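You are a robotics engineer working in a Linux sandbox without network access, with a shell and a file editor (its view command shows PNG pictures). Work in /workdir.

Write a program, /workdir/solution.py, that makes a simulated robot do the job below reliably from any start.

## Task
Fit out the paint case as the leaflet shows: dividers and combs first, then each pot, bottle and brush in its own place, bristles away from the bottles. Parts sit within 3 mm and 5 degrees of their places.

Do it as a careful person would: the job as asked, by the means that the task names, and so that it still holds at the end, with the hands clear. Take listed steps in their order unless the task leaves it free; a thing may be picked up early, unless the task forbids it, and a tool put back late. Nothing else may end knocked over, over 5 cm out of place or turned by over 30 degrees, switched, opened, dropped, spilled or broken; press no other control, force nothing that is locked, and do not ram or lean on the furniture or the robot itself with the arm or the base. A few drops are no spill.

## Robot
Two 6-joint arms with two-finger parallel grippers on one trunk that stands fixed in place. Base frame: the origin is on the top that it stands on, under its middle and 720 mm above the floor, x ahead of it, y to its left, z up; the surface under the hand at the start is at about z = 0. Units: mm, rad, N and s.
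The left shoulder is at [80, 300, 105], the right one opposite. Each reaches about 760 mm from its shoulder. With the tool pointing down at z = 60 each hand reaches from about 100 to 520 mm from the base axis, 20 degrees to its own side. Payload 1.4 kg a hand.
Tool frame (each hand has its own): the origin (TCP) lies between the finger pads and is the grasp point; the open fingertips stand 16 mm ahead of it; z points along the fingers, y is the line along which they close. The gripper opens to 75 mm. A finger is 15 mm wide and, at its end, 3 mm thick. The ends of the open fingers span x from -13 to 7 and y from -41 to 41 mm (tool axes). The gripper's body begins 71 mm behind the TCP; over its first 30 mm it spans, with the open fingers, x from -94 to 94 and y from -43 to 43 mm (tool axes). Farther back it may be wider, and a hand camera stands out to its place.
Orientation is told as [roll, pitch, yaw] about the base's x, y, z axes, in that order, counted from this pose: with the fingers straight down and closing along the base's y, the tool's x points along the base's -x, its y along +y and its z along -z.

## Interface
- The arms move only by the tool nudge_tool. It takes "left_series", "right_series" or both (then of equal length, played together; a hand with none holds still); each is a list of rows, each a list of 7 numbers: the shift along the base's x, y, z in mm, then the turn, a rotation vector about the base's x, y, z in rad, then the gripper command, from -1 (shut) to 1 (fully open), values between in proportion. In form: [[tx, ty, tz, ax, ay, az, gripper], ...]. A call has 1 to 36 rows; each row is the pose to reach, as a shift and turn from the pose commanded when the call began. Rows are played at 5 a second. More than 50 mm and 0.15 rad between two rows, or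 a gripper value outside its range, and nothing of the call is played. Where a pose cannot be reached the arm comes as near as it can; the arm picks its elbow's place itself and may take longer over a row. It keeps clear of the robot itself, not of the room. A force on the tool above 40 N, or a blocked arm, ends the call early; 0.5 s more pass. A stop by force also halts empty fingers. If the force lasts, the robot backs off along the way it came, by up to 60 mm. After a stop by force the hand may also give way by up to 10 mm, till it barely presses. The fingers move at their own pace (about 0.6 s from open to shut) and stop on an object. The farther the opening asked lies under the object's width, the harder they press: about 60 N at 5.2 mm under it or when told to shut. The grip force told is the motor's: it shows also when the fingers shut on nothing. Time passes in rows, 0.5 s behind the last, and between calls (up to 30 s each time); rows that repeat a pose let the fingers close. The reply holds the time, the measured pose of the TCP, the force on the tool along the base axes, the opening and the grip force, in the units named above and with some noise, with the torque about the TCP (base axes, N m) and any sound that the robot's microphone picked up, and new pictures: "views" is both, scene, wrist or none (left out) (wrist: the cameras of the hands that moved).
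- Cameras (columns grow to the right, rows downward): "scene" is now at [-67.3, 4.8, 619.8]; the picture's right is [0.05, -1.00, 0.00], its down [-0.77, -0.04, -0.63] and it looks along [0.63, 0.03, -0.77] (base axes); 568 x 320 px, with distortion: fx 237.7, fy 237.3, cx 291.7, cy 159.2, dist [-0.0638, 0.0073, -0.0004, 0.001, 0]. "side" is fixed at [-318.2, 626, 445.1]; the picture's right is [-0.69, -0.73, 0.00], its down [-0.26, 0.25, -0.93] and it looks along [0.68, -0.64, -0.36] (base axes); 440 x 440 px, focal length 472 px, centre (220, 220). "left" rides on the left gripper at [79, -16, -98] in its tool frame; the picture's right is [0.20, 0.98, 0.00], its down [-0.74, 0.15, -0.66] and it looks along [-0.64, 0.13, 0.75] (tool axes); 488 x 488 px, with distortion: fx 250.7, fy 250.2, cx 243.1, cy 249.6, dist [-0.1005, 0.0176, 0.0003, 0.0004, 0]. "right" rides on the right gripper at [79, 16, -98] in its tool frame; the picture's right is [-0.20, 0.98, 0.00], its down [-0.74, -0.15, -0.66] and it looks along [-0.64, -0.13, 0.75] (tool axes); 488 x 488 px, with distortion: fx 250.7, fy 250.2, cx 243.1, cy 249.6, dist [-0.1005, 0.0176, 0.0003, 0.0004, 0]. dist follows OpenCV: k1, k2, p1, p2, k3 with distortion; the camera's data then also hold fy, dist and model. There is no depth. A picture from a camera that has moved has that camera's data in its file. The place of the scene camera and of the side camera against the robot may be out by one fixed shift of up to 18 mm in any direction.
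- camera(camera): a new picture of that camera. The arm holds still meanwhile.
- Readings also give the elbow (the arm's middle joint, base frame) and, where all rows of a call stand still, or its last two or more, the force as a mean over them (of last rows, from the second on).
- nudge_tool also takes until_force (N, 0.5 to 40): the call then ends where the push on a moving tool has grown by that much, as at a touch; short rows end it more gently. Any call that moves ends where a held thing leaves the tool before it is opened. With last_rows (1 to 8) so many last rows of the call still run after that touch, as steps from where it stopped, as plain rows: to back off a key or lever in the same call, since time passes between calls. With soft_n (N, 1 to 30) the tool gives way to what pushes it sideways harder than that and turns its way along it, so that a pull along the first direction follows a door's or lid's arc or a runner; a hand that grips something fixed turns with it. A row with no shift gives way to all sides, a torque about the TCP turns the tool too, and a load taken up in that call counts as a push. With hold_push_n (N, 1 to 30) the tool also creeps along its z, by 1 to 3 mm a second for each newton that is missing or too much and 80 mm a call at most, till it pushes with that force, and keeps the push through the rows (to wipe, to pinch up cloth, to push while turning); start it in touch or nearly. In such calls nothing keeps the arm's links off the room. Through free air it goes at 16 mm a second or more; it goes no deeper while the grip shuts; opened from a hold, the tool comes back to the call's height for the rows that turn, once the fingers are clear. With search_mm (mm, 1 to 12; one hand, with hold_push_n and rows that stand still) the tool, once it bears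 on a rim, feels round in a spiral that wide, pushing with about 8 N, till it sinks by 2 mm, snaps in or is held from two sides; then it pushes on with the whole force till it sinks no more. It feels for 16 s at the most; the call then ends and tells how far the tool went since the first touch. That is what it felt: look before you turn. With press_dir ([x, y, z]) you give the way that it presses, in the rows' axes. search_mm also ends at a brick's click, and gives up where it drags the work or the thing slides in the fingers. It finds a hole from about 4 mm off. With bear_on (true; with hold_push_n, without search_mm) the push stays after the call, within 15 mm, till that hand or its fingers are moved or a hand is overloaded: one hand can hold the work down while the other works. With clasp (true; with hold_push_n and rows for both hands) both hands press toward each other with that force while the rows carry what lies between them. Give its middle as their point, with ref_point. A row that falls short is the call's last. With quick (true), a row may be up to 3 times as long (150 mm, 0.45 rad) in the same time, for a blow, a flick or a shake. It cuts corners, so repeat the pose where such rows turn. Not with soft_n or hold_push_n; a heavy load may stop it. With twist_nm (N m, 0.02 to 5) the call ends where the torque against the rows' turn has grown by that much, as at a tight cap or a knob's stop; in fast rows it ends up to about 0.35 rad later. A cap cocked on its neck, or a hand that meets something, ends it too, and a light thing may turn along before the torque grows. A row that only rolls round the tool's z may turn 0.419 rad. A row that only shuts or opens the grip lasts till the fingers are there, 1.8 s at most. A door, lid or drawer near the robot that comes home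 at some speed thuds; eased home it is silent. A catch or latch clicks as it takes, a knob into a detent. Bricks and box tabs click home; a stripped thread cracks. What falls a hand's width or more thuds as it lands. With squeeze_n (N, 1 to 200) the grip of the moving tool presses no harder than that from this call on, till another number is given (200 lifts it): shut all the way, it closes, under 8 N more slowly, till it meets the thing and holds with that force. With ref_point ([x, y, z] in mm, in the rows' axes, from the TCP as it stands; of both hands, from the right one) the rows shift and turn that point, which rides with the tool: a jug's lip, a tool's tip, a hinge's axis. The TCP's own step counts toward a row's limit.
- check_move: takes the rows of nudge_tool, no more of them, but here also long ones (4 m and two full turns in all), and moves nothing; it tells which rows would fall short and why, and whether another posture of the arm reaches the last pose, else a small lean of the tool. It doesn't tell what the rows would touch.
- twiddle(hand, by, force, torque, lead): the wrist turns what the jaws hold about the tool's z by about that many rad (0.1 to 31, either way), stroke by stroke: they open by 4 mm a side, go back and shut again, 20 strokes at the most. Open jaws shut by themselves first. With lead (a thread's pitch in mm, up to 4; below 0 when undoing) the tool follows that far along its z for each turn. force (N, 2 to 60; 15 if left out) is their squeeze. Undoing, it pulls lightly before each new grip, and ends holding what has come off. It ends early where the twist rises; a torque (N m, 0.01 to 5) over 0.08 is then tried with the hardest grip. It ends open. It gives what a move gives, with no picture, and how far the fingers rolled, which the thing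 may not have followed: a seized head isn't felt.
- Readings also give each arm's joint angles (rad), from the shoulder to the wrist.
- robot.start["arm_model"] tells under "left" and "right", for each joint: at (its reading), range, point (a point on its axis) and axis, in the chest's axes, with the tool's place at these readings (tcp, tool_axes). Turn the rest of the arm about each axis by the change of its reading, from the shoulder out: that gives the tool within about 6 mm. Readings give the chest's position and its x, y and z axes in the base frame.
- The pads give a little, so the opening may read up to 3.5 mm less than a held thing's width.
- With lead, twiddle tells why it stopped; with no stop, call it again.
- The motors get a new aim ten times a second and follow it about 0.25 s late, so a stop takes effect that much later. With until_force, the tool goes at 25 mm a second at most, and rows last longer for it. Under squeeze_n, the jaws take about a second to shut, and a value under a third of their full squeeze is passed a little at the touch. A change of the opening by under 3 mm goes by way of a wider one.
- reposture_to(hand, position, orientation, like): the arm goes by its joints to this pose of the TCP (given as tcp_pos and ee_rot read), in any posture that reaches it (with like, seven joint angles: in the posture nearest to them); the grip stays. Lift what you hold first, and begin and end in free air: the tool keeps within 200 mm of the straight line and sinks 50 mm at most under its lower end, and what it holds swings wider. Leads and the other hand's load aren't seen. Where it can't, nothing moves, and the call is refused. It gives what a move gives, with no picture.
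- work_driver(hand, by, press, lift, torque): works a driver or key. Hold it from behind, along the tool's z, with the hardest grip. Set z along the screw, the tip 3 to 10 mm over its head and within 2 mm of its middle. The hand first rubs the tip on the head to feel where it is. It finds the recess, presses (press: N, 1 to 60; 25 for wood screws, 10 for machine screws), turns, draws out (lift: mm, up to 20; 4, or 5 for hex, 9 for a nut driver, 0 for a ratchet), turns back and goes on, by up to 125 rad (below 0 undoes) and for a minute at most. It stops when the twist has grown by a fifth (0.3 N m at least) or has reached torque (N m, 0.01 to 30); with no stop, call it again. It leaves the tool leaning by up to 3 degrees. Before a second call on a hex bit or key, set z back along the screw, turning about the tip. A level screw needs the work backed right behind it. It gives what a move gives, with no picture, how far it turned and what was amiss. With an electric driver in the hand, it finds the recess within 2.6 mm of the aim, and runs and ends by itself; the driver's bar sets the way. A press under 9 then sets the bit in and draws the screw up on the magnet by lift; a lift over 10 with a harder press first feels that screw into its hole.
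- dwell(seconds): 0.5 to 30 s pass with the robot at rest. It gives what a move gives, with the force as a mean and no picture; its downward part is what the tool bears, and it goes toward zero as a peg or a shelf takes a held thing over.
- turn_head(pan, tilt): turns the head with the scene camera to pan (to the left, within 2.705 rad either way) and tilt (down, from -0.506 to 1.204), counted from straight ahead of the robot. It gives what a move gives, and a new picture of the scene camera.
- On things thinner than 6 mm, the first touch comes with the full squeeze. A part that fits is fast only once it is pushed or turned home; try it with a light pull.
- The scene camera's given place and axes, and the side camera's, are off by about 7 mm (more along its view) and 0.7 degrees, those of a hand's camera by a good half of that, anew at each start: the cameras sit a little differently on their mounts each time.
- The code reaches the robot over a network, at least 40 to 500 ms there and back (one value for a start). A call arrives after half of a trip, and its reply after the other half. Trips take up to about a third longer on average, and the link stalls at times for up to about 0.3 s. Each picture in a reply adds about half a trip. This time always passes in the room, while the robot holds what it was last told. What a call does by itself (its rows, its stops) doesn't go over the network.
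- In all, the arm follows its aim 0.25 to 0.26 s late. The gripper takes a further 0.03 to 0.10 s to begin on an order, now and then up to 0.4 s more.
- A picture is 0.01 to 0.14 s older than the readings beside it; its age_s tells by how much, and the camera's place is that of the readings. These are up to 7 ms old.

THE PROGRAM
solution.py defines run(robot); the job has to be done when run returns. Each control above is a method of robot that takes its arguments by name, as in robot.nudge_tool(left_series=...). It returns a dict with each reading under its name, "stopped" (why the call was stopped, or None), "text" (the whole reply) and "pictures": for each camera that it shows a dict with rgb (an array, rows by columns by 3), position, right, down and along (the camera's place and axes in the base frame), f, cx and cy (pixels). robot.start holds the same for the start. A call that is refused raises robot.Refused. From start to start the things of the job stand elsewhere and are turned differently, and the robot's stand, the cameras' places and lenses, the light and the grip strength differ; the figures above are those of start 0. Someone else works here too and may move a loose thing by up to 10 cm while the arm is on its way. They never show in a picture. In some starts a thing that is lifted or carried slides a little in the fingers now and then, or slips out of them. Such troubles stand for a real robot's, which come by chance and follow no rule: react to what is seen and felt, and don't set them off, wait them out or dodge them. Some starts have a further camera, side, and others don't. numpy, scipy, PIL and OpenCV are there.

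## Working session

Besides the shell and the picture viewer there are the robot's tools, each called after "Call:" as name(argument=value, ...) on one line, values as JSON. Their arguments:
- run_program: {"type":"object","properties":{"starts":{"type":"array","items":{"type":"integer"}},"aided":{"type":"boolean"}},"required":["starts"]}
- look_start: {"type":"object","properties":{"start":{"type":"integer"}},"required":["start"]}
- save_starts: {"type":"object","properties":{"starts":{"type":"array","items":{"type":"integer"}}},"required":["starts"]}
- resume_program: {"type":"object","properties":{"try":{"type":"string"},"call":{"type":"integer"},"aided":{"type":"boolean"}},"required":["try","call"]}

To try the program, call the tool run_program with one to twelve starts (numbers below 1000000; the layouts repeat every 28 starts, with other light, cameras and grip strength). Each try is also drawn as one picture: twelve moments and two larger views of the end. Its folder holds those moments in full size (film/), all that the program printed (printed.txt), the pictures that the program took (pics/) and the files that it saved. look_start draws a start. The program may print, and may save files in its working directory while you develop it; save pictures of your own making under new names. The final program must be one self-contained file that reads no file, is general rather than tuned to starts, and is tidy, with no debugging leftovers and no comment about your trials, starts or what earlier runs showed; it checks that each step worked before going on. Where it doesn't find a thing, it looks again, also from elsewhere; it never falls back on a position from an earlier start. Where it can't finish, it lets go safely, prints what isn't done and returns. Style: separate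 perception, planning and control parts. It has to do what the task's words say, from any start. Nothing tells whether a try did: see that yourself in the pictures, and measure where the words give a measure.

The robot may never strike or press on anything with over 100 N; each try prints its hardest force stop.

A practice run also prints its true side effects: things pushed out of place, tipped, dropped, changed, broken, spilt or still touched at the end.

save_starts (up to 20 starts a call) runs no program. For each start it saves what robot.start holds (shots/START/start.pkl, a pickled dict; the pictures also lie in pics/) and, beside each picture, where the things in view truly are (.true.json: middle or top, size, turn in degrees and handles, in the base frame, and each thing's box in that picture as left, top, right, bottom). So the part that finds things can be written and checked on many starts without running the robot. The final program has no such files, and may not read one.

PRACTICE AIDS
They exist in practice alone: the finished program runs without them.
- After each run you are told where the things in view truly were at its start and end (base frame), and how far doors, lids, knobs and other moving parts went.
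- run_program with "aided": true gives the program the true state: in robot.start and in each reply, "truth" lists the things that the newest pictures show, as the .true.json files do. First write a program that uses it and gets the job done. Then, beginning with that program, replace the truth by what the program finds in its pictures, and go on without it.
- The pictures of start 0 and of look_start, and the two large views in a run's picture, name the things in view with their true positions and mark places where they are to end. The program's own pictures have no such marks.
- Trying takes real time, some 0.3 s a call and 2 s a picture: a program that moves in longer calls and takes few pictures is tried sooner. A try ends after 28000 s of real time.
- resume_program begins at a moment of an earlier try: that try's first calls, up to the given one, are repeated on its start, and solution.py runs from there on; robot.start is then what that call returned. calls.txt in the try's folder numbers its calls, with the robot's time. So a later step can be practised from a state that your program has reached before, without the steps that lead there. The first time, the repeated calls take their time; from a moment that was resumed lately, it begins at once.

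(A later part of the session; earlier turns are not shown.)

```bash
cd /workdir && cat src/50_calibration* src/55_world* src/60_planning*
```

```text
# =============================================================================
# Perception: where a hand and its camera truly are
# =============================================================================

# The outline of a finger as the hand's camera sees it: (x, y outward from the pad, z).
FINGER_OUTLINE = np.array([[(6.4, 2.4, 15.3), (6.1, 3.65, 10), (6.2, 7.4, -11.6), (6.3, 20.2, -42)],
                           [(-3.9, 0, 15.3), (-10.8, 0, 10), (-25.2, 0, -11.6), (-42.6, 0, -42)]])


def finger_edges(opening):
    """Points and directions of both fingers' outlines, running so that the dark finger is on one side."""
    points, directions = [], []
    for side in (-1, 1):
        outer, inner = (FINGER_OUTLINE + opening / 2 * Y) * (1, side, 1)
        line = np.vstack([outer[::-1], inner])[::-side]
        for a, b in zip(line, line[1:]):
            points.append(spread(a, b, 2.0))
            directions.append(np.tile(unit(b - a), (len(points[-1]), 1)))
    return np.vstack(points), np.vstack(directions)


def fit_mount(pictures, opening, hand):
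    """The camera's pose in the tool frame, from the fingers in pictures taken at one opening."""
    nominal = CAMERA_MOUNT[hand]
    view = View(dict(pictures[0], rgb=np.mean([picture["rgb"] for picture in pictures], 0)), nominal)
    points, directions = finger_edges(opening)
    doubt, basis = np.array([4, 4, 5, 0.004, 0.004, 0.004]), frame(nominal[:3, 3])
    results = []
    for shift in grid((-4, 0, 4), (-4, 0, 4), (-6, 0, 6)):
        motion = np.r_[nominal[:3, :3] @ shift, 0, 0, 0]
        for reach in (9, 6, 4, 3, 2, 2):
            moved = twist(motion, basis[:3, 3])
            rates, offsets, weights = edge_step(view, apply(moved, points), directions @ moved[:3, :3].T,
                                                reach, basis, rising=True)
            motion = motion + robust_step(rates, offsets, 3 * weights, motion, doubt, reach)
        results.append((np.mean(weights * np.exp(-(offsets / 0.7) ** 2)), motion))
    return inverse(twist(max(results, key=lambda result: result[0])[1], basis[:3, 3])) @ nominal


class Calibration:
    """Turns an arm's joint readings into true poses. It is learnt from views of the case."""

    def __init__(self, hand):
        self.hand, self.mount = hand, CAMERA_MOUNT[hand]
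        self.base, self.offsets, self.flange = np.eye(4), np.zeros(6), np.eye(4)

    def tool(self, q):
        return self.base @ forward(q + self.offsets, self.hand) @ self.flange

    def joints(self, tool):
        """The readings at which the tool truly has this pose, or None."""
        q = joint_angles(inverse(self.base) @ tool @ inverse(self.flange), self.hand)
        return None if q is None else q - self.offsets

    def learn(self, sightings, case, doubt):
        """Fits sightings (joints, the case in the camera's frame). Gives the case's pose and the misfits."""
        def misfits(values):
            self.offsets, self.flange = values[:6], twist(values[6:12])
            zeroing = difference(forward(HOME + self.offsets, self.hand), forward(HOME, self.hand))[:3]
            self.base = frame(zeroing + values[12:15])
            moved = case @ planar(*values[15:])
            return np.array([difference(self.tool(q), moved @ inverse(self.mount @ seen)) * (1, 1, 1, 200, 200, 200)
                             for q, seen in sightings])

        doubts = np.r_[[0.01] * 3, [0.04] * 3, [1.0] * 3, [0.007] * 3, [3.0] * 3, doubt]
        fitted = least_squares(lambda values: np.r_[misfits(values * doubts).ravel(), values], np.zeros(18),
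                               loss="soft_l1", f_scale=2.0, diff_step=1e-3, max_nfev=25).x * doubts
        return case @ planar(*fitted[15:]), np.abs(misfits(fitted)).max(1)


# =============================================================================
# Perception: what stands where
# =============================================================================

AREA = ((-20, 620), (-650, 900))
SAME = np.eye(4)
ANY_BRUSH = brush_shape()


def convincing(sighting):
    """Whether a sighting from a hand's camera can be acted on."""
    return sighting.edges > 0.55 and sighting.score > 1.1


class World:
    """All that is known of the things."""

    def __init__(self):
        self.case, self.leaflet = Thing("case", CASE), Thing("leaflet", LEAFLET_ROOM)
        self.stand, self.rack = Thing("stand", STAND, 2), Thing("divider rack", RACK, 2)
        self.brush_rack = Thing("brush rack", BRUSH_RACK)
        self.parts = leaflet_parts()
        self.things = [self.case, self.leaflet, self.rack, self.stand, self.brush_rack, *self.parts]
        for kind, holder, slots, height in (("long", self.stand, [0], 5), ("short", self.rack, RACK_SLOTS, 5),
                                            ("brush", self.brush_rack, BRUSH_SLOTS, 20)):
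            for part, y in zip(self.of_kind(kind), slots):
                part.holder, part.seat = holder, planar(0, y, 0, height)

    def of_kind(self, kind):
        return [part for part in self.parts if part.kind == kind]

    def contents(self, holder):
        return [part for part in self.parts if part.holder is holder]

    def assembly(self, thing, without=None):
        """The shape of a thing with all that it holds. The order of the brushes on their rack is left open."""
        members = [(ANY_BRUSH if thing is self.brush_rack else part.shape, part.seat)
                   for part in self.contents(thing) if part is not without]
        return Group([(thing.shape, SAME), *members]) if members else thing.shape

    def solids(self, without=()):
        return [(thing.shape, thing.pose) for thing in self.things if thing.known and thing not in without]

    def standing(self):
        return [thing for thing in self.things if thing.holder is None]

    def survey(self, view):
        """Looks in a picture of the whole table for the things that aren't known."""
        for thing in self.things:
            if thing.known:
                view.cover(LEAFLET if thing is self.leaflet else thing.shape, thing.pose)
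        later = {"bottle": 1, "comb": 2}
        for thing in sorted(self.standing(), key=lambda thing: later.get(getattr(thing, "kind", ""), 0)):
            if thing.known or thing is self.leaflet and not self.case.known:
                continue
            if thing is self.leaflet:
                shape = LEAFLET
                sighting = best_of([locate(view, shape, self.case.pose @ planar(135, y), (20, 30, 3, 0.003, 0.02, 0.06))
                                    for y in (0, -60)])
            else:
                shape = self.assembly(thing)
                sighting = hunt(view, shape, 0, len(thing.symmetries), AREA)
            if sighting.score > 1.15:
                self.stand_up(thing, sighting.pose)
                view.cover(shape, sighting.pose)

    def stand_up(self, thing, pose):
        """Notes a thing as standing on the table; of a rack's two turns, the one that faces away from the robot."""
        pose = levelled(pose, 0)
        thing.put(pose @ planar(0, 0, np.pi) if thing is self.rack and pose[0, 0] < 0 else pose)

    def sort_brushes(self, view):
        """Tells by their colours where the brushes lie on their rack, and which way round."""
        rack, brushes = self.brush_rack, self.contents(self.brush_rack)
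        flip = twist(np.array([0, 0, 0, 0, 0, np.pi]), BRUSH_RACK.middle)
        jitter = RANDOM.normal(size=(100, 6)) * (3, 1, 1, 0, 0, 0.01)

        def merit(brush, seat):
            pattern = Pattern(view, brush.shape, rack.pose @ seat)
            return sum(pattern.score(jitter, 0)).max() if pattern.enough else 0.0

        options = {(brush, y): max(((merit(brush, seat), seat) for seat in (planar(0, y, 0, 20), flip @ planar(0, -y, 0, 20))),
                                   key=lambda option: option[0]) for brush in brushes for y in BRUSH_SLOTS}
        order = max(itertools.permutations(BRUSH_SLOTS, len(brushes)),
                    key=lambda slots: sum(options[pair][0] for pair in zip(brushes, slots)))
        for brush, y in zip(brushes, order):
            brush.seat = options[brush, y][1]
        note("brushes", order, np.array([[options[b, y][0] for y in BRUSH_SLOTS] for b in brushes]).ravel(), [b.seat[0, 0] for b in brushes])

    def free_places(self, part):
        taken = [other.place for other in self.contents(self.case) if other is not part]
        return [place for place in part.places if not any(np.allclose(place, other) for other in taken)]

    def correct(self, case):
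        """Moves all that stands on the table along with a better pose of the case."""
        change = case @ inverse(self.case.pose)
        change = frame(apply(change, self.case.pose[:3, 3]) - self.case.pose[:3, 3])
        for thing in self.standing():
            if thing.known:
                thing.put(change @ thing.pose)
        self.case.put(case)


# =============================================================================
# Planning: room to move
# =============================================================================

AMPLE = 40.0
FINGER_BULK = {side: shape.cloud(6) for side, shape in FINGERS.items()}
PALM_BULK = PALM.cloud(18)
TUCKED = np.array([0, 0.05, 1.55, 1.4, np.pi / 2, 0])
RESTING = TUCKED - 1.2 * np.eye(6)[0]
PARKED = np.array([-2.2, 0.5, 1.15, 1.4, np.pi / 2, 0])


class Room:
    """Tells how far an arm, with its load, keeps from everything else."""

    def __init__(self, world, arm, opening, load=None, seat=None, without=()):
        self.arm = arm
        other = arm.other
        solids = [*world.solids([load, *without]), (TRUNK, SAME), (WALL, SAME), (arm_shape(other.q, other.hand), SAME)]
        self.solids = [(shape, inverse(pose), apply(pose, shape.middle), False) for shape, pose in solids]
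        self.solids.append((SHOULDERS, SAME, SHOULDERS.middle, True))
        camera = CAMERA_MOUNT[arm.hand][:3, 3]
        bracket = np.linspace(camera + (3, 0, -3), (0, 0, -110), 4)
        plain = [points + side * opening / 2 * Y for side, points in FINGER_BULK.items()] + [PALM_BULK]
        if load:
            plain.append(apply(seat, load.bulk))
        self.points = np.vstack([bracket, *plain])
        self.radii = np.r_[[20.0] * len(bracket), np.zeros(len(self.points) - len(bracket))]

    def at(self, q):
        joints = chain(q, self.arm.hand)[1]
        links = np.vstack([np.linspace(joints[2], joints[3], 5), joints[4]])
        points = np.vstack([apply(self.arm.calibration.tool(q), self.points), links])
        radii = np.r_[self.radii, [42.0] * len(links)]
        least = min(AMPLE, (points[:, 2] - radii).min())
        for shape, back, middle, own in self.solids:
            near = norm(points - middle) - radii < shape.radius + least
            near[-len(links):] &= not own
            if near.any():
                least = min(least, (shape.distance(apply(back, points[near])) - radii[near]).min())
        return least

    def along(self, postures):
        return min(self.at(q) for q in postures)


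def steps_between(a, b, hand, shift, turn):
    """Postures from a (left out) to b, no farther apart at the tool than shift and turn."""
    poses = [forward(q, hand) for q in np.linspace(a, b, 7)]
    motions = np.array([difference(*pair) for pair in zip(poses, poses[1:])])
    count = int(6 * max(norm(motions[:, :3]).max() / shift, norm(motions[:, 3:]).max() / turn)) + 1
    return list(np.linspace(a, b, count + 1)[1:])


def plan_route(room, goal):
    """Postures that lead from where the arm is to the goal: the shortest way that is clear, or else None."""
    start, hand, shoulder = room.arm.q, room.arm.hand, np.eye(6)[1]
    routes = [[start, goal]]
    for lift in (0.12, 0.25, 0.4):
        routes.append([start, start - lift * shoulder, goal - lift * shoulder, goal])
    for lift in (0.12, 0.25, 0.4):
        tucks = [np.r_[q[0], TUCKED[1:]] - lift * shoulder for q in (start, goal)]
        routes.append([start, start - lift * shoulder, *tucks, goal - lift * shoulder, goal])
    ends = np.array([room.at(start), room.at(goal)])
    end_points = np.array([forward(q, hand)[:3, 3] for q in (start, goal)])
    shortfalls = []
    for route in routes:
        postures = [q for a, b in zip(route, route[1:]) for q in steps_between(a, b, hand, 20, 0.08)]
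        wanted = [min(25, (ends + 0.15 * norm(end_points - forward(q, hand)[:3, 3])).min() - 2) for q in postures]
        shortfalls.append(max(want - room.at(q) for want, q in zip(wanted, postures)))
        if shortfalls[-1] <= 0:
            break
    return routes[int(np.argmin(shortfalls))][1:] if min(shortfalls) < 12 else None


# =============================================================================
# Planning: viewpoints, grips and stances
# =============================================================================

LEANS = (0.15, 0.0, 0.3, 0.45, 0.6, -0.2)
LOOK_BACK = 60.0
HOVER = 30.0
FINGER_GAP = 7.0
LIFT = 25.0
RELAY_COST = 3.0
Transfer = collections.namedtuple("Transfer", "cost arm grip source target relay")
NO_TRANSFER = Transfer(np.inf, None, None, None, None, False)


def strain(q):
    """How awkward a posture is; infinite where it is out of reach."""
    margin = joint_margin(q)
    return np.inf if margin < 0.06 else 10 * max(0.0, 0.3 - margin) ** 2 + 0.1 * abs(q[5]) + 0.2 * abs(q[4] - np.pi / 2)


def backed_off(tool, distance):
    return tool @ frame(-distance * Z)


def viewpoints(world, arm, points, count, distance):
    """Differing postures, well clear of everything, in which the hand's camera sees the points from about so far."""
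    room, mount = Room(world, arm, FULL_OPENING), arm.calibration.mount
    base, middle = arm.base * (1, 1, 0), points.mean(0)
    azimuth, span = np.arctan2(*(middle - base)[1::-1]), norm(middle - base)
    gripper, found = gripper_shape(FULL_OPENING), []
    for _ in range(900):
        radius = np.clip(span + RANDOM.uniform(-170, 30), 230, 520)
        position = base + radius * circle(1, azimuth + RANDOM.normal() * 0.2)[0] + RANDOM.uniform(125, 230) * Z
        tool = hand_pose(position, np.arctan2(*(middle - position)[1::-1]) + RANDOM.normal() * 0.5,
                         RANDOM.uniform(-0.1, 0.7), RANDOM.normal() * 0.2)
        q = arm.calibration.joints(tool)
        if joint_margin(q) > 0.12:
            local = apply(inverse(tool @ mount), points)
            seen = (np.abs(local[:, :2]) < 0.9 * local[:, 2:]).all(1)
            seen &= ~gripper.hides(mount[:3, 3], apply(inverse(tool), points), 3.0)
            found.append((seen.mean() * min(1.0, distance / norm(local).mean()), q))
    chosen = []
    while found and len(chosen) < count:
        merits = [merit * min([0.7] + [norm(q - other) for other in chosen]) for merit, q in found]
        q = found.pop(int(np.argmax(merits)))[1]
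        if room.at(q) > 30:
            chosen.append(q)
    return chosen


def best_stance(room, courses, grip):
    """The cost and the best of several courses of a part; it is gripped or let go at a course's first pose."""
    costs = []
    for course in courses:
        tools = [backed_off(course[0] @ grip, LOOK_BACK), *(pose @ grip for pose in course)]
        postures = [room.arm.calibration.joints(tool) for tool in tools]
        costs.append((max(map(strain, postures)), course[0], postures))
    best = (np.inf, None)
    for cost, pose, postures in sorted(costs, key=lambda row: row[0]):
        if cost >= best[0]:
            break
        clear = room.along([*postures, *np.linspace(postures[0], postures[1], 5)[2:4]])
        cost += np.inf if clear < 0.5 else 0.04 * max(0.0, 8 - clear) ** 2
        best = min(best, (cost, pose), key=lambda row: row[0])
    return best


def plan_transfer(world, arms, part, source, course_of):
    """The best way for one arm to take the part from the source and to leave it by the course that the arm has."""
    def variants(course):
        return [[pose @ symmetry for pose in course] for symmetry in part.symmetries]

    best = NO_TRANSFER
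    for arm in arms:
        room = Room(world, arm, part.width + 2 * FINGER_GAP, without=[part])
        sources, targets = variants([source, raised(source, LIFT)]), variants(course_of(arm))
        for (rank, point), yaw, lean in itertools.product(enumerate(part.grips), (0, np.pi)[:2 - part.round], LEANS):
            grip, cost = hand_pose(point, yaw, lean), 2 * (lean - LEANS[0]) ** 2 + 0.3 * (rank // 2)
            if cost < best.cost:
                taking, taken = best_stance(room, sources, grip)
                if cost + taking < best.cost:
                    leaving, left = best_stance(room, targets, grip)
                    best = min(best, Transfer(cost + taking + leaving, arm, grip, taken, left, False),
                               key=lambda transfer: transfer.cost)
    return best


def plan_fitting(world, arms, part, source):
    def course(arm):
        steps = way_in(part, part.place, side_of(arm, world.case.pose @ part.place))
        return [world.case.pose @ pose for pose in (part.place, steps[0].poses[0], over(part, part.place))]

    return plan_transfer(world, arms, part, source, course)


def plan_relay(world, arms, part):
    """A transfer to a free spot on the table from which the part can be fitted."""
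    solids = [(shape, inverse(pose)) for shape, pose in [*world.solids([part]), (TRUNK, SAME)]]
    place, grip = world.case.pose @ part.place, hand_pose(part.grips[0], 0, LEANS[0])
    giver, taker = (min(arms, key=lambda arm: norm(pose[:3, 3] - arm.base)) for pose in (part.pose, place))
    yaws = [0.0] if part.round else np.arange(-3, 5) * np.pi / 4
    spots = []
    for x, y, yaw in grid(np.arange(120, 500, 30), np.arange(-330, 480, 30), yaws):
        pose = planar(x, y, yaw, part.rest)
        tools = [raised(hand_pose(apply(pose, part.grips[0]), np.arctan2(y - arm.base[1], x - arm.base[0]), 0.2)
                        if part.round else pose @ grip, 40) for arm in (giver, taker)]
        cost = sum(strain(arm.calibration.joints(tool)) for arm, tool in zip((giver, taker), tools))
        if cost < np.inf:
            spots.append((cost, pose))
    best, tried = NO_TRANSFER, 0
    for _, pose in sorted(spots, key=lambda spot: spot[0]):
        bulk = apply(pose, part.bulk[::4])
        if min(shape.distance(apply(back, bulk)).min() for shape, back in solids) > 35 and tried < 8:
            first = plan_transfer(world, arms, part, part.pose, lambda arm: [pose, raised(pose, LIFT)])
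            cost, tried = first.cost + plan_fitting(world, arms, part, pose).cost, tried + 1
            best = min(best, first._replace(cost=cost, relay=True), key=lambda transfer: transfer.cost)
    return best


def plan_move(world, arms, part):
    direct = plan_fitting(world, arms, part, part.pose)
    if direct.cost < RELAY_COST:
        return direct
    relay = plan_relay(world, arms, part)
    return relay if relay.cost + RELAY_COST < direct.cost else direct


def turned(thing, poses):
    return [pose @ symmetry for pose in poses for symmetry in thing.symmetries]


# =============================================================================
# Planning: the way into a place
# =============================================================================

# A step leads a part through poses in the case. It has worked once the point of the case that the last
# pose holds at mark is no more than slack too high. Until then the part is tried aside, by the shifts.
Step = collections.namedtuple("Step", "poses mark slack shifts")


def side_of(arm, pose):
    return 1 if arm.base[1] > pose[1, 3] else -1


def over(part, place):
    return raised(place, part.mouth - place[2, 3] + HOVER)


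def way_in(part, place, side):
    """The steps that fit a part; the first is in free air.

    A tight part goes in tipped, so that one edge finds the slot and the slope draws the rest after it.
    It is tipped towards the arm, whose side of the place is given.
    """
    origin = place[:3, 3]
    corner = {"long": (-2.5, 139 * side, 0), "short": (33.5, 2.5 * side, 0), "comb": (-48, 6 * side, 0),
              "bottle": (-16, 0, 0)}.get(part.kind, (0, 0, 0))

    def at(height, x=0.0, y=0.0, tip_x=0.0, tip_y=0.0, yaw=0.0):
        """The corner so high above the mouth and so far aside; tips lower the part's +x and arm side."""
        turn = (-side * tip_y, tip_x, side * yaw)
        return twist(np.array([x, side * y, part.mouth + height - origin[2], *turn]), origin + corner) @ place

    def step(*poses, mark=corner, slack=3.0, shifts=()):
        return Step(poses, apply(inverse(place), origin + mark), slack, shifts)

    def either_way(*axes):
        return [twist(size * sign * np.array(axis, float), origin + corner)
                for size in (2.5, 5) for axis in axes for sign in (1, -1)]

    along_x, along_y, floor = (1, 0, 0, 0, 0, 0), (0, 1, 0, 0, 0, 0), origin[2] - part.mouth
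    if part.kind == "long":
        far = (-2.5, -139 * side, 0)
        return [step(at(3, 1.2, -2.2, -0.2, 0.045)),
                step(at(-6, 1.2, -2.2, -0.2, 0.045), slack=3.5, shifts=either_way(along_x)),
                step(at(-5, 0, 1.5, -0.16, 0.025), at(-5, 0, 1.5, -0.16, -0.01, 0.005), mark=far, slack=5,
                     shifts=either_way((0, 0, 0, 0, 0, 1 / 278))),
                step(at(-8), at(-16), mark=far, slack=5), step(at(floor - 2), mark=(0, 0, 0), slack=4.5)]
    if part.kind == "short":
        return [step(at(3, -2.2, -1.2, 0, 0.18)),
                step(at(-7.5, -2.2, -1.2, 0, 0.14), slack=3.5, shifts=either_way(along_y, (0, 0, 0, 0, 0, 0.006))),
                step(at(-10, -1), at(-14, 1.5), at(-23, 1), shifts=either_way(along_x)),
                step(at(floor - 2), slack=4.5)]
    if part.kind == "comb":
        return [step(at(3, 2.5, -1.2, -0.045, 0.12)),
                step(at(-6.5, 2.5, -1.2, -0.045, 0.12), slack=4, shifts=either_way(along_y)),
                step(at(-6.5, -2, 0, -0.045, 0.06), at(-8.5, -1.5), mark=(48, 0, 0), slack=5,
                     shifts=either_way(along_x, (0, 0, 0, 0, 0, 0.005))),
                step(at(floor - 2), mark=(0, 0, 0), slack=4.5)]
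    if part.kind == "bottle":
        return [step(at(3, 1.5, 0, -0.1)),
                step(at(-3, 1.5, 0, -0.1), at(-8, -0.5, 0, -0.08), shifts=either_way(along_x, along_y)),
                step(at(-12), at(floor - 2), slack=4.5)]
    if part.kind == "pot":
        return [step(at(3)), step(at(-8), shifts=either_way(along_y, along_x)), step(at(floor - 1.5), slack=4.5)]
    return [step(at(4)), step(at(floor - 1.5), slack=4, shifts=either_way(along_x))]
```

```bash
cd /workdir && cat src/70_control* src/80_job* dev/hooks.py dev/e1.py dev/show.py dev/lib.py dev/build.sh
```

```text
# =============================================================================
# Control: one arm
# =============================================================================

class Trouble(Exception):
    """A step didn't work out."""


def camera_pose(picture):
    u, _, v = np.linalg.svd(np.array([picture["right"], picture["down"], picture["along"]]).T)
    return frame(picture["position"], u @ v)


SHAKE = np.array([12, 28, 24, 20, 20, 16]) / 1000
FADING = (1, -0.85, 0.7, -0.55, 0.4, -0.2, 0)


class Arm:
    """Moves by joint angles. Its joints are soft springs with friction.

    A fading shake frees them from the friction, and an aim beyond a contact gives a known force.
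    """

    known = True

    def __init__(self, robot, hand):
        self.robot, self.hand, self.other = robot, hand, None
        self.calibration, self.base = Calibration(hand), apply(MIRROR[hand], ARM_BASE)
        self.read(robot.start)
        self.aim, self.opening = self.q, FULL_OPENING
        self.sag = np.zeros(6)  # aim less reading, in free air and without friction

    def read(self, reply):
        turn = Rotation.from_euler("xyz", reply[f"{self.hand}_ee_rot"]).as_matrix() @ POINTING_DOWN
        self.q = joint_angles(frame(reply[f"{self.hand}_tcp_pos"], turn), self.hand)
        if self.q is None:
            self.q = np.delete(reply[f"{self.hand}_joint angles"], 2)
        self.width = reply[f"{self.hand}_width"]

    @property
    def pose(self):
        return self.calibration.tool(self.q)

    def joints(self, tool):
        q = self.calibration.joints(tool)
        if joint_margin(q) < 0.01:
            raise Trouble(f"the {self.hand} arm can't reach")
        return q

    def play(self, aims):
        while len(aims):
            here = forward(self.aim, self.hand)
            motions = np.array([difference(here, forward(q, self.hand)) for q in aims[:36]])
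            count = min(len(motions), 1 + np.argmax(np.r_[norm(motions[:, 3:]), np.inf] > 1.2))
            rows = np.c_[motions[:count], np.full(count, 2 * self.opening / FULL_OPENING - 1)]
            reply = self.robot.nudge_tool(**{f"{self.hand}_series": rows.tolist()})
            self.read(reply)
            self.aim, aims = aims[count - 1], aims[count:]
            if reply["stopped"]:
                self.aim = self.q
                raise Trouble(f"the {self.hand} arm was stopped: {reply['stopped']}")

    def swing(self, aim):
        """A shake of all the joints that moves the fingertips as little as can be."""
        swings = grid(*[(-1, 1)] * 6) * SHAKE
        return swings[np.argmin(norm(swings @ jacobian(aim, self.hand, 25 * Z)[:3].T))]

    def travel(self, route):
        """Goes through postures in free air."""
        corners = [self.aim, *(q + self.sag for q in route)]
        aims = [q for a, b in zip(corners, corners[1:]) for q in steps_between(a, b, self.hand, 44, 0.135)]
        aims = np.array([self.aim, *aims, aims[-1], aims[-1]])
        self.play([*(aims[:-2] + 2 * aims[1:-1] + aims[2:]) / 4])
        if np.abs(route[-1] - self.q).max() > 0.06:
            self.aim = self.q
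            raise Trouble(f"the {self.hand} arm fell short")

    def line(self, tools, pace):
        """Aims that lead straight through poses, by pace mm a row."""
        corners = [forward(q, self.hand) for q in (self.aim, *(self.joints(tool) + self.sag for tool in tools))]
        aims = []
        for start, end in zip(corners, corners[1:]):
            motion = difference(start, end)
            count = int(max(norm(motion[:3]), 80 * norm(motion[3:])) / pace) + 1
            aims += [joint_angles(between(start, end, (k + 1) / count), self.hand) for k in range(count)]
        if any(q is None for q in aims):
            raise Trouble(f"the {self.hand} arm can't reach")
        return np.array(aims)

    def glide(self, *tools, pace=10.0, shake=False):
        """Goes straight through poses, with each aim ahead of its joint by the friction."""
        aims = self.line(tools, pace)
        leads = JOINT_PLAY * np.clip(np.diff(aims, axis=0, prepend=[self.aim]) / 0.003, -1, 1)
        ending = aims[-1] + np.outer(FADING, self.swing(aims[-1])) if shake else aims[-1:] + leads[-1]
        self.play([*(aims + leads), *ending])

    def settle(self, *tools, within=1.0):
        """Brings the tool closely to a pose in free air, by way of others."""
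        for _ in range(3):
            self.glide(*tools, shake=True)
            self.sag, tools = self.sag + 0.7 * (self.aim - self.q - self.sag), tools[-1:]
            if norm(difference(tools[0], self.pose) * (1, 1, 0.5, 50, 50, 50)) < within:
                break

    def work(self, *tools, pace=4.0, strength=0.7):
        """Goes straight through poses while shaking gently, so that a part in touch slides and doesn't jam."""
        aims = self.line(tools, pace)
        aims = np.vstack([aims, np.tile(aims[-1], (len(FADING) - 1, 1))])
        shares = np.r_[(-1.0) ** np.arange(len(aims) - len(FADING), 0, -1), FADING]
        self.play(aims + strength * np.outer(shares, self.swing(aims[-1])))

    def open_to(self, opening):
        self.opening = opening
        self.play([self.aim] * 2)

    def picture(self):
        reply = self.robot.camera(camera=self.hand)
        return reply["pictures"][self.hand]

    def look(self):
        return View(self.picture(), self.pose @ self.calibration.mount, [(gripper_shape(self.width), self.pose)])


# =============================================================================
# The job
# =============================================================================

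ROUGHLY = (10, 10, 3, 0.01, 0.01, 0.08)
NEARLY = (4, 4, 3, 0.012, 0.012, 0.02)
FIRMLY_HELD = (2.5, 0.3, 0.03, 0.003, 0.0003, 0.006)
LOOSELY_HELD = (4, 0.3, 4, 0.005, 0.06, 0.006)
IN_PLACE = (2, 2, 3, 0.03, 0.03, 0.02)
IN_SLOT = (2.5, 1, 1, 0.03, 0.01, 0.02)


def nearest(poses, pose):
    return min(poses, key=lambda other: norm(difference(other, pose) * (1, 1, 1, 100, 100, 100)))


class Job:
    def __init__(self, robot):
        self.robot, self.world = robot, World()
        self.arms = [Arm(robot, hand) for hand in HANDS]
        self.arms[0].other, self.arms[1].other = self.arms[::-1]

    # ---- getting about

    def move(self, arm, q):
        load = next(iter(self.world.contents(arm)), None)
        route = plan_route(Room(self.world, arm, arm.opening, load, load and load.seat), q)
        if route is None:
            raise Trouble(f"there is no clear way for the {arm.hand} arm")
        arm.travel(route)

    def make_way_for(self, arm):
        if arm.other.q[0] > RESTING[0] + 0.1:
            self.move(arm.other, RESTING)

    # ---- getting to know the table and the arms

    def survey(self):
        for arm in self.arms:
            arm.travel([np.r_[q, TUCKED[1:]] for q in (arm.q[0], -1.6)] + [PARKED])
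        for pan, tilt in ((0, 1.0), (0.5, 0.95), (-0.5, 0.95)):
            picture = self.robot.turn_head(pan=pan, tilt=tilt)["pictures"]["scene"]
            view = View(picture, camera_pose(picture))
            for shape in (TRUNK, *(arm_shape(arm.q, arm.hand) for arm in self.arms)):
                view.cover(shape, SAME)
            self.world.survey(view)
            if all(thing.known for thing in self.world.things):
                break

    def calibrate(self, arm, doubt):
        world, case = self.world, self.world.case
        self.make_way_for(arm)
        shots = []
        for q in viewpoints(world, arm, apply(case.pose, CASE.edge_points[::20]), 6, 230):
            self.move(arm, q)
            shots.append((arm.q, arm.picture()))
        arm.calibration.mount = mount = fit_mount([picture for _, picture in shots], FULL_OPENING, arm.hand)
        sightings = []
        for q, picture in shots:
            tool = arm.calibration.tool(q)
            view = View(picture, tool @ mount, [(gripper_shape(FULL_OPENING), tool)])
            sighting = locate(view, CASE, case.pose, (20, 20, 15, 0.05, 0.05, 0.05))
            if sighting.edges > 0.7:
                sightings.append((q, inverse(view.pose) @ sighting.pose))
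        pose, misfits = arm.calibration.learn(sightings, case.pose, doubt)
        note("calibrated", arm.hand, len(sightings), misfits, arm.calibration.offsets * 57, difference(case.pose, pose)[[0, 1, 5]])
        world.correct(pose)

    def prepare(self):
        self.survey()
        first, second = self.arms if self.world.case.pose[1, 3] > 0 else self.arms[::-1]
        self.calibrate(first, (15, 15, 0.02))
        self.calibrate(second, (2, 2, 0.005))

    # ---- looking

    def sight(self, view, thing, doubt):
        """Finds a thing that stands on the table, with what it holds, in a view from a hand."""
        world = self.world
        shape, fixed = world.assembly(thing), view.blinds
        view.blinds = fixed + world.solids([thing, *world.contents(thing), world.leaflet])
        sighting = locate(view, shape, levelled(thing.pose, 0), doubt)
        if not convincing(sighting):
            area = [about(middle, 300) for middle in thing.pose[:2, 3]]
            sighting = hunt(view, shape, 0, len(thing.symmetries), area)
        view.blinds = fixed
        if convincing(sighting):
            thing.put(nearest(turned(thing, [sighting.pose]), thing.pose))
        return convincing(sighting)

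    def sight_held_by(self, view, part, doubt):
        """Finds a part in its holder."""
        fixed, holder = view.blinds, part.holder
        if isinstance(holder, Thing):
            view.blinds = fixed + [(self.world.assembly(holder, part), holder.pose)]
        sighting = locate(view, part.shape, part.pose, doubt)
        view.blinds = fixed
        if convincing(sighting):
            part.put(sighting.pose, holder)
        return convincing(sighting)

    def sight_in_hand(self, view, part):
        """Finds the part between the fingers. Seen edge-on, its depth is left as it was unless it has clearly slid."""
        firm, loose = (locate(view, part.shape, part.pose, doubt) for doubt in (FIRMLY_HELD, LOOSELY_HELD))
        sighting = loose if part.round or loose.score > firm.score + 0.1 else firm
        if sighting.edges > 0.5:
            part.put(sighting.pose, part.holder)
        return sighting.edges > 0.5

    def look_over(self, rack):
        """Looks at a whole rack from well above."""
        points = np.vstack(self.world.assembly(rack).corner_sets)[::5]
        arm = min(self.arms, key=lambda arm: norm(rack.pose[:3, 3] - arm.base))
        self.make_way_for(arm)
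        arm.opening = FULL_OPENING
        for q in viewpoints(self.world, arm, apply(rack.pose, points), 3, 220):
            self.move(arm, q)
            view = arm.look()
            if self.sight(view, rack, ROUGHLY):
                if rack is self.world.brush_rack:
                    self.world.sort_brushes(view)
                return
        raise Trouble(f"the {rack.name} isn't there")

    # ---- picking up

    def pick(self, part):
        for _ in range(4):
            plan = plan_move(self.world, self.arms, part)
            note("plan", part.name, plan.arm and plan.arm.hand, plan.cost, plan.relay, plan.arm and difference(SAME, plan.grip @ frame(rotation=POINTING_DOWN)))
            if plan.arm is None:
                raise Trouble(f"the {part.name} is out of reach")
            arm = plan.arm
            self.make_way_for(arm)
            arm.opening = part.width + 2 * FINGER_GAP
            self.move(arm, arm.joints(backed_off(plan.source @ plan.grip, LOOK_BACK)))
            view = arm.look()
            if not self.sight(view, part.holder or part, ROUGHLY):
                raise Trouble(f"the {part.name} isn't there")
            if part.holder and not self.sight_held_by(view, part, IN_SLOT):
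                raise Trouble(f"the {part.name} isn't in its holder")
            source = nearest(turned(part, [part.pose]), plan.source)
            if norm(difference(source, plan.source) * (1, 1, 1, 50, 50, 50)) < 14:
                break
        tool = source @ plan.grip
        arm.settle(backed_off(tool, 45), tool, within=2.0)
        note("at grip", difference(tool, arm.pose) * DEG)
        arm.open_to(0)
        note("width", arm.width, difference(tool, arm.pose) * DEG)
        if arm.width < part.width - 4.2:
            raise Trouble(f"the {part.name} wasn't gripped")
        seat = inverse(arm.pose) @ source
        part.holder, part.seat = arm, frame(seat[:3, 3] - (apply(seat, plan.grip[:3, 3]) @ Y) * Y, plan.grip[:3, :3].T)
        arm.glide(raised(arm.pose, LIFT))
        return plan

    # ---- fitting

    def holding(self, part, pose):
        """The tool's pose that gives the held part a pose in the case."""
        return self.world.case.pose @ pose @ inverse(part.seat)

    def line_up(self, part, place):
        """Holds the part over its place, and sees both in one picture."""
        arm, case = part.holder, self.world.case
        for _ in range(3):
            expected = self.holding(part, over(part, place))
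            self.move(arm, arm.joints(expected))
            view = arm.look()
            if not self.sight_in_hand(view, part):
                raise Trouble(f"the {part.name} isn't in the hand")
            view.blinds.append((part.shape, part.pose))
            if not self.sight(view, case, ROUGHLY):
                raise Trouble("the case isn't there")
            if norm(difference(expected, self.holding(part, over(part, place)))[:3]) < 10:
                return

    def insert(self, part, place):
        arm, case = part.holder, self.world.case
        first, *steps = way_in(part, place, side_of(arm, case.pose @ place))
        arm.settle(self.holding(part, raised(first.poses[0], 10)), self.holding(part, first.poses[0]), within=1.3)
        note("  over", apply(inverse(case.pose) @ part.pose, first.mark) - apply(first.poses[0], first.mark))
        for step in steps:
            goal = step.poses[-1]
            for poses in (step.poses, *([shift @ goal] for shift in step.shifts)):
                arm.work(*(self.holding(part, pose) for pose in poses))
                miss = apply(inverse(case.pose) @ part.pose, step.mark) - apply(goal, step.mark)
                note("  step", steps.index(step) if False else [s is step for s in steps].index(True), miss, "slack", step.slack, difference(case.pose @ goal, part.pose)[3:] * 57)
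                if miss[2] < step.slack:
                    break
            else:
                raise Trouble(f"the {part.name} doesn't go in")

    def let_go(self, part, pose, holder):
        arm = part.holder
        arm.open_to(part.width + 2 * 5)
        part.put(pose, holder)
        arm.glide(backed_off(arm.pose, LOOK_BACK), pace=12)

    def inspect(self, arm, part):
        """Looks at a fitted part from aside, and tells whether it sits in its place."""
        world, case = self.world, self.world.case
        room, aside = Room(world, arm, arm.opening), np.sign(CAMERA_MOUNT[arm.hand][1, 3])
        for shift in (45 * aside, -75 * aside):
            q = arm.calibration.joints(arm.pose @ frame((0, shift, -10)))
            if strain(q) < np.inf and room.at(q) > 12:
                self.move(arm, q)
                break
        view, expected = arm.look(), part.seat
        if not self.sight(view, case, NEARLY) or not self.sight_held_by(view, part, IN_PLACE):
            return False
        error = difference(expected, part.seat)
        note("inspected", part.name, error * DEG)
        part.seat = expected
        return True

    def fit(self, part):
        world = self.world
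        part.place = world.free_places(part)[0]
        plan = self.pick(part)
        arm = plan.arm
        if plan.relay:
            tool = plan.target @ inverse(part.seat)
            self.move(arm, arm.joints(raised(tool, LIFT)))
            arm.settle(raised(tool, 5), within=3)
            arm.work(raised(tool, -1.5))
            self.let_go(part, levelled(part.pose, part.rest), None)
            return self.fit(part)
        place = nearest(turned(part, [part.place]), inverse(world.case.pose) @ plan.target)
        self.line_up(part, place)
        checkpoint("lined up " + part.name)
        self.insert(part, place)
        self.let_go(part, world.case.pose @ place, world.case)
        return self.inspect(arm, part)


# ---------------------------------------------------------------- development hooks
import pickle, time, traceback, os
np.set_printoptions(precision=2, suppress=True, linewidth=220)
LOGF = open('log.txt', 'w') if not globals().get('OFFLINE') else None
CALLS = [0]; REPLIES = []; T0 = time.time(); JOB = [None]
DEG = np.array([1, 1, 1, 57.3, 57.3, 57.3])
def note(*a):
    print(CALLS[0], *['%.2f' % x if isinstance(x, float) else x for x in a], file=LOGF, flush=True)
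class Spy:
    def __init__(s, robot): s._r = robot; s.start = robot.start; s.Refused = robot.Refused; s._keep('start', {}, robot.start)
    def _keep(s, name, kw, r):
        r = dict(r); r['pictures'] = {k: {a: b for a, b in p.items() if a != 'rgb'} for k, p in r.get('pictures', {}).items()}
        REPLIES.append((CALLS[0], name, kw, r))
    def __getattr__(s, name):
        def call(**kw):
            t = time.time(); r = getattr(s._r, name)(**kw); CALLS[0] += 1; r['wall'] = time.time() - t; s._keep(name, kw, r)
            if r.get('stopped') or 'out of reach' in r['text'] or 'sound' in r['text'].lower(): note('!!', name, r.get('stopped'), [l for l in r['text'].split('\n') if 'reach' in l or 'sound' in l.lower()])
            return r
        return call
def state_of(job):
    ident = lambda h: None if h is None else getattr(h, 'name', None) or h.hand
    plain = lambda o, skip: {k: v for k, v in vars(o).items() if k not in skip}
    return dict(call=CALLS[0], things={t.name: (ident(t.holder), plain(t, ('holder', 'shape', 'symmetries', 'bulk', 'places', 'grips', 'mouth', 'width', 'kind', 'round', 'rest'))) for t in job.world.things},
                arms={a.hand: (plain(a, ('robot', 'other', 'calibration')), dict(vars(a.calibration))) for a in job.arms})
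def checkpoint(tag=''):
    pickle.dump(state_of(JOB[0]), open('state_%d.pkl' % CALLS[0], 'wb')); note('checkpoint', tag, 'wall %.0f' % (time.time() - T0))
def restore(job, st):
    if isinstance(st, str): st = pickle.load(open(st, 'rb'))
    by = {t.name: t for t in job.world.things} | {a.hand: a for a in job.arms}
    for n, (h, v) in st['things'].items():
        if n in by: vars(by[n]).update(v); by[n].holder = by.get(h)
    for h, (v, c) in st['arms'].items(): vars(by[h]).update(v); vars(by[h].calibration).update(c)
    for p in job.world.parts:
        if p.place is None: p.place = p.places[0]
    CALLS[0] = st['call']
LOOKS = []
_look = Arm.look
def look(self, *a, **k):
    v = _look(self, *a, **k); LOOKS.append(pickle.loads(pickle.dumps((CALLS[0], self.hand, state_of(JOB[0]))))); return v
Arm.look = look
FITS = []
_locate = locate
def locate(view, shape, pose, doubt):
    t = time.process_time(); s = _locate(view, shape, pose, doubt)
    if view.size[0] == view.size[1]:
        names = [t.name for t in JOB[0].world.things if t.shape is (shape.members[0][0] if isinstance(shape, Group) else shape)]
        note('  locate', names[:1], 'none' if s.pose is None else 'e%.2f c%.2f s%.2f sh%.2f' % (s.edges, s.colour, s.score, s.shown),
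             '' if s.pose is None else difference(np.eye(4), inverse(pose) @ s.pose) * DEG, '%.1fs' % (time.process_time() - t))
    if s.pose is not None: FITS.append((CALLS[0], s.score, view.project(apply(s.pose, visible_edges(view, shape, s.pose)[0])).astype(np.float32)))
    return s
def dump():
    pickle.dump(dict(replies=REPLIES, looks=LOOKS, fits=FITS), open('log.pkl', 'wb'))
def begin(robot, state=None):
    job = JOB[0] = Job(Spy(robot))
    if state: restore(job, '/workdir/runs/' + state)
    return job
def run(robot):
    job = begin(robot, '010_start0/state_35.pkl')
    try:
        w = job.world; seen = set()
        for part in w.parts[:9]:
            if part.holder in (w.rack, w.brush_rack) and part.holder not in seen: seen.add(part.holder); job.look_over(part.holder)
            job.fit(part); checkpoint('done ' + part.name)
    except Exception: traceback.print_exc()
    dump(); print('calls', CALLS[0], 'wall %.0f' % (time.time() - T0))
# python dev/show.py run scale cols call... : pictures with the best fits drawn (rotated upright)
import sys,pickle,glob,cv2,numpy as np
run=glob.glob('/workdir/runs/'+sys.argv[1]+'*')[0]; sc=float(sys.argv[2]); cols=int(sys.argv[3]); L=pickle.load(open(run+'/log.pkl','rb'))
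shots=[c for c,n,kw,r in L['replies'] if r['pictures'] and n!='start']
files=sorted(f for f in glob.glob(run+'/pics/*.png') if not f.split('/')[-1].startswith('000_'))[-len(shots):]
ims=[]
for a in sys.argv[4:] or shots:
    a=str(a); plain=a.endswith('p'); a=a.rstrip('p'); crop=None
    if ':' in a: a,*crop=a.split(':'); crop=[int(c) for c in crop]
    c=int(a); im=cv2.imread(files[shots.index(c)]); wrist=im.shape[0]==im.shape[1]
    im=cv2.resize(im,None,fx=sc,fy=sc,interpolation=cv2.INTER_CUBIC if sc>1 else cv2.INTER_AREA)
    for k,(cc,score,px) in enumerate([f for f in L['fits'] if f[0]==c and not plain]):
        for u in px: cv2.circle(im,tuple(int(round(v)) for v in ((u+.5)*sc-.5)*16),12,[(0,255,0),(255,0,255),(0,255,255),(255,255,0)][k%4],-1,cv2.LINE_AA,4)
    if wrist: im=np.ascontiguousarray(im[::-1,::-1])
    if crop: x,y,w=[int(v*sc) for v in crop]; im=np.ascontiguousarray(im[y:y+w,x:x+w])
    cv2.putText(im,str(c),(4,16),0,.6,(0,0,255),2); ims.append(im)
H=max(i.shape[0] for i in ims);W=max(i.shape[1] for i in ims)
ims=[cv2.copyMakeBorder(i,0,H-i.shape[0],0,W-i.shape[1],0) for i in ims]
while len(ims)%cols: ims.append(ims[0]*0)
cv2.imwrite('/workdir/v/a.png',np.vstack([np.hstack(ims[i:i+cols]) for i in range(0,len(ims),cols)]))
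import glob,pickle,sys,json,os,time
for _f in sorted(glob.glob('/workdir/src/*.py')): exec(compile(open(_f).read(),_f,'exec'))
np.set_printoptions(precision=2,suppress=True,linewidth=200)
def readpose(r,h): return frame(r[h+'_tcp_pos'],Rotation.from_euler('xyz',r[h+'_ee_rot']).as_matrix()@POINTING_DOWN)
def campose(p):
    u,_,v=np.linalg.svd(np.array([p['right'],p['down'],p['along']]).T); return frame(p['position'],u@v)
def draw(view,P,im=None,col=(0,255,0),sc=2):
    if im is None: im=cv2.resize(view.rgb[...,::-1],None,fx=sc,fy=sc,interpolation=cv2.INTER_CUBIC)
    for u in view.project(P):
        if view.contains(u,0): cv2.circle(im,tuple(int(round(v)) for v in ((u+.5)*sc-.5)*16),14,col,-1,cv2.LINE_AA,4)
    return im
def mont(ims,cols,out='v/a.png'):
    H=max(i.shape[0] for i in ims);W=max(i.shape[1] for i in ims)
    ims=[cv2.copyMakeBorder(np.ascontiguousarray(i),0,H-i.shape[0],0,W-i.shape[1],0) for i in ims]
    while len(ims)%cols: ims.append(ims[0]*0)
    cv2.imwrite(out,np.vstack([np.hstack(ims[i:i+cols]) for i in range(0,len(ims),cols)]))
#!/bin/bash
# dev/build.sh [experiment file]
cd /workdir
if [ -z "$1" ]; then cat src/*.py > solution.py; else cat src/*.py dev/hooks.py "$1" > solution.py; fi
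python -c "compile(open('/workdir/solution.py').read(),'s','exec')" && wc -l solution.py
```

View /workdir/start0/pics/000_scene.png

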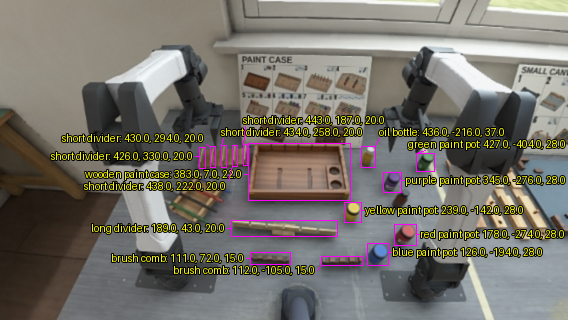

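```bash
cd /workdir && ls runs | tail -20; cat runs/017*/log.txt; cat runs/017*/printed.txt; ls runs/017* runs/017*/film v
```

```text
009_start0
009_start1
009_start10
009_start11
009_start2
009_start3
009_start4
009_start5
009_start6
009_start7
009_start8
009_start9
010_start0
011_start0
012_start0
013_start0
014_start0
015_start0
016_start0
017_start0
35 plan long divider right 0.56 False [-67.5   0.   28.    0.   -0.3   0. ]
37   locate ['stand'] e0.84 c0.87 s1.76 sh0.55 [ 3.95  1.11  2.1   0.1  -0.44 -0.68] 0.6s
37   locate ['long divider'] e0.86 c0.75 s1.54 sh0.42 [ 0.15 -0.04 -0.21  0.01 -0.08 -0.01] 0.2s
38 at grip [ 0.2  -0.9  -0.57 -0.25 -0.16 -0.05]
39 width 4.00 [-0.1  -0.69 -0.36 -0.24 -0.05  0.1 ]
42   locate ['long divider'] e0.86 c0.80 s1.23 sh0.26 [-0.19 -0.03 -0.   -0.01 -0.   -0.05] 0.3s
42   locate ['long divider'] e0.94 c0.91 s1.38 sh0.26 [ 1.31 -0.05  1.36 -0.01 -1.33  0.07] 0.3s
42   locate ['case'] e0.89 c0.86 s1.81 sh0.72 [ 0.46 -0.41 -0.32  0.09  0.09 -0.  ] 0.5s
42 checkpoint lined up long divider wall 135
43   over [-0.94 -0.29 -1.37]
44   step 0 [1.   0.32 2.87] slack 3.50 [ 0.17 -0.35  0.19]
45   step 1 [-3.11  2.04  6.37] slack 5 [ 0.73 -0.02  0.58]
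46   step 1 [-3.23  1.98  6.01] slack 5 [ 0.64 -0.24  0.8 ]
47   step 1 [-2.12  1.63  6.22] slack 5 [0.7  0.13 0.28]
48   step 1 [-3.81  2.1   6.46] slack 5 [ 0.87 -0.11  1.  ]
49   step 1 [-1.34  1.21  5.98] slack 5 [0.68 0.35 0.05]
Traceback (most recent call last):
  File "solution.py", line 1730, in run
    job.fit(part); checkpoint('done ' + part.name)
    ~~~~~~~^^^^^^
  File "solution.py", line 1663, in fit
    self.insert(part, place)
    ~~~~~~~~~~~^^^^^^^^^^^^^
  File "solution.py", line 1623, in insert
    raise Trouble(f"the {part.name} doesn't go in")
<run_path>.Trouble: the long divider doesn't go in
calls 49 wall 169
runs/017_start0:
calls.txt
film
film.png
log.pkl
log.txt
pics
printed.txt
solution.py
state_42.pkl

runs/017_start0/film:
00_0s.png
01_5s.png
02_41s.png
03_48s.png
04_55s.png
05_73s.png
06_78s.png
07_91s.png
08_98s.png
09_103s.png
10_118s.png
11_124s.png

v:
a.png
b.png
ov0.png
ov1.png
ov2.png
ov3.png
r11.png
r15.png
r9.png
```

```bash
cd /workdir && python dev/show.py 017 1.4 2 37 42 && cat runs/017*/calls.txt | tail -16 | cut -c1-150
```

```text
34 93.2 s nudge_tool
35 93.2 s camera
36 97.8 s nudge_tool
37 97.8 s camera
38 102.2 s nudge_tool
39 103.3 s nudge_tool
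40 104.7 s nudge_tool
41 107.7 s nudge_tool
42 107.8 s camera
43 111.8 s nudge_tool
44 113.9 s nudge_tool
45 116.1 s nudge_tool
46 118.1 s nudge_tool
47 120.1 s nudge_tool
48 122.1 s nudge_tool
49 124.1 s nudge_tool
```

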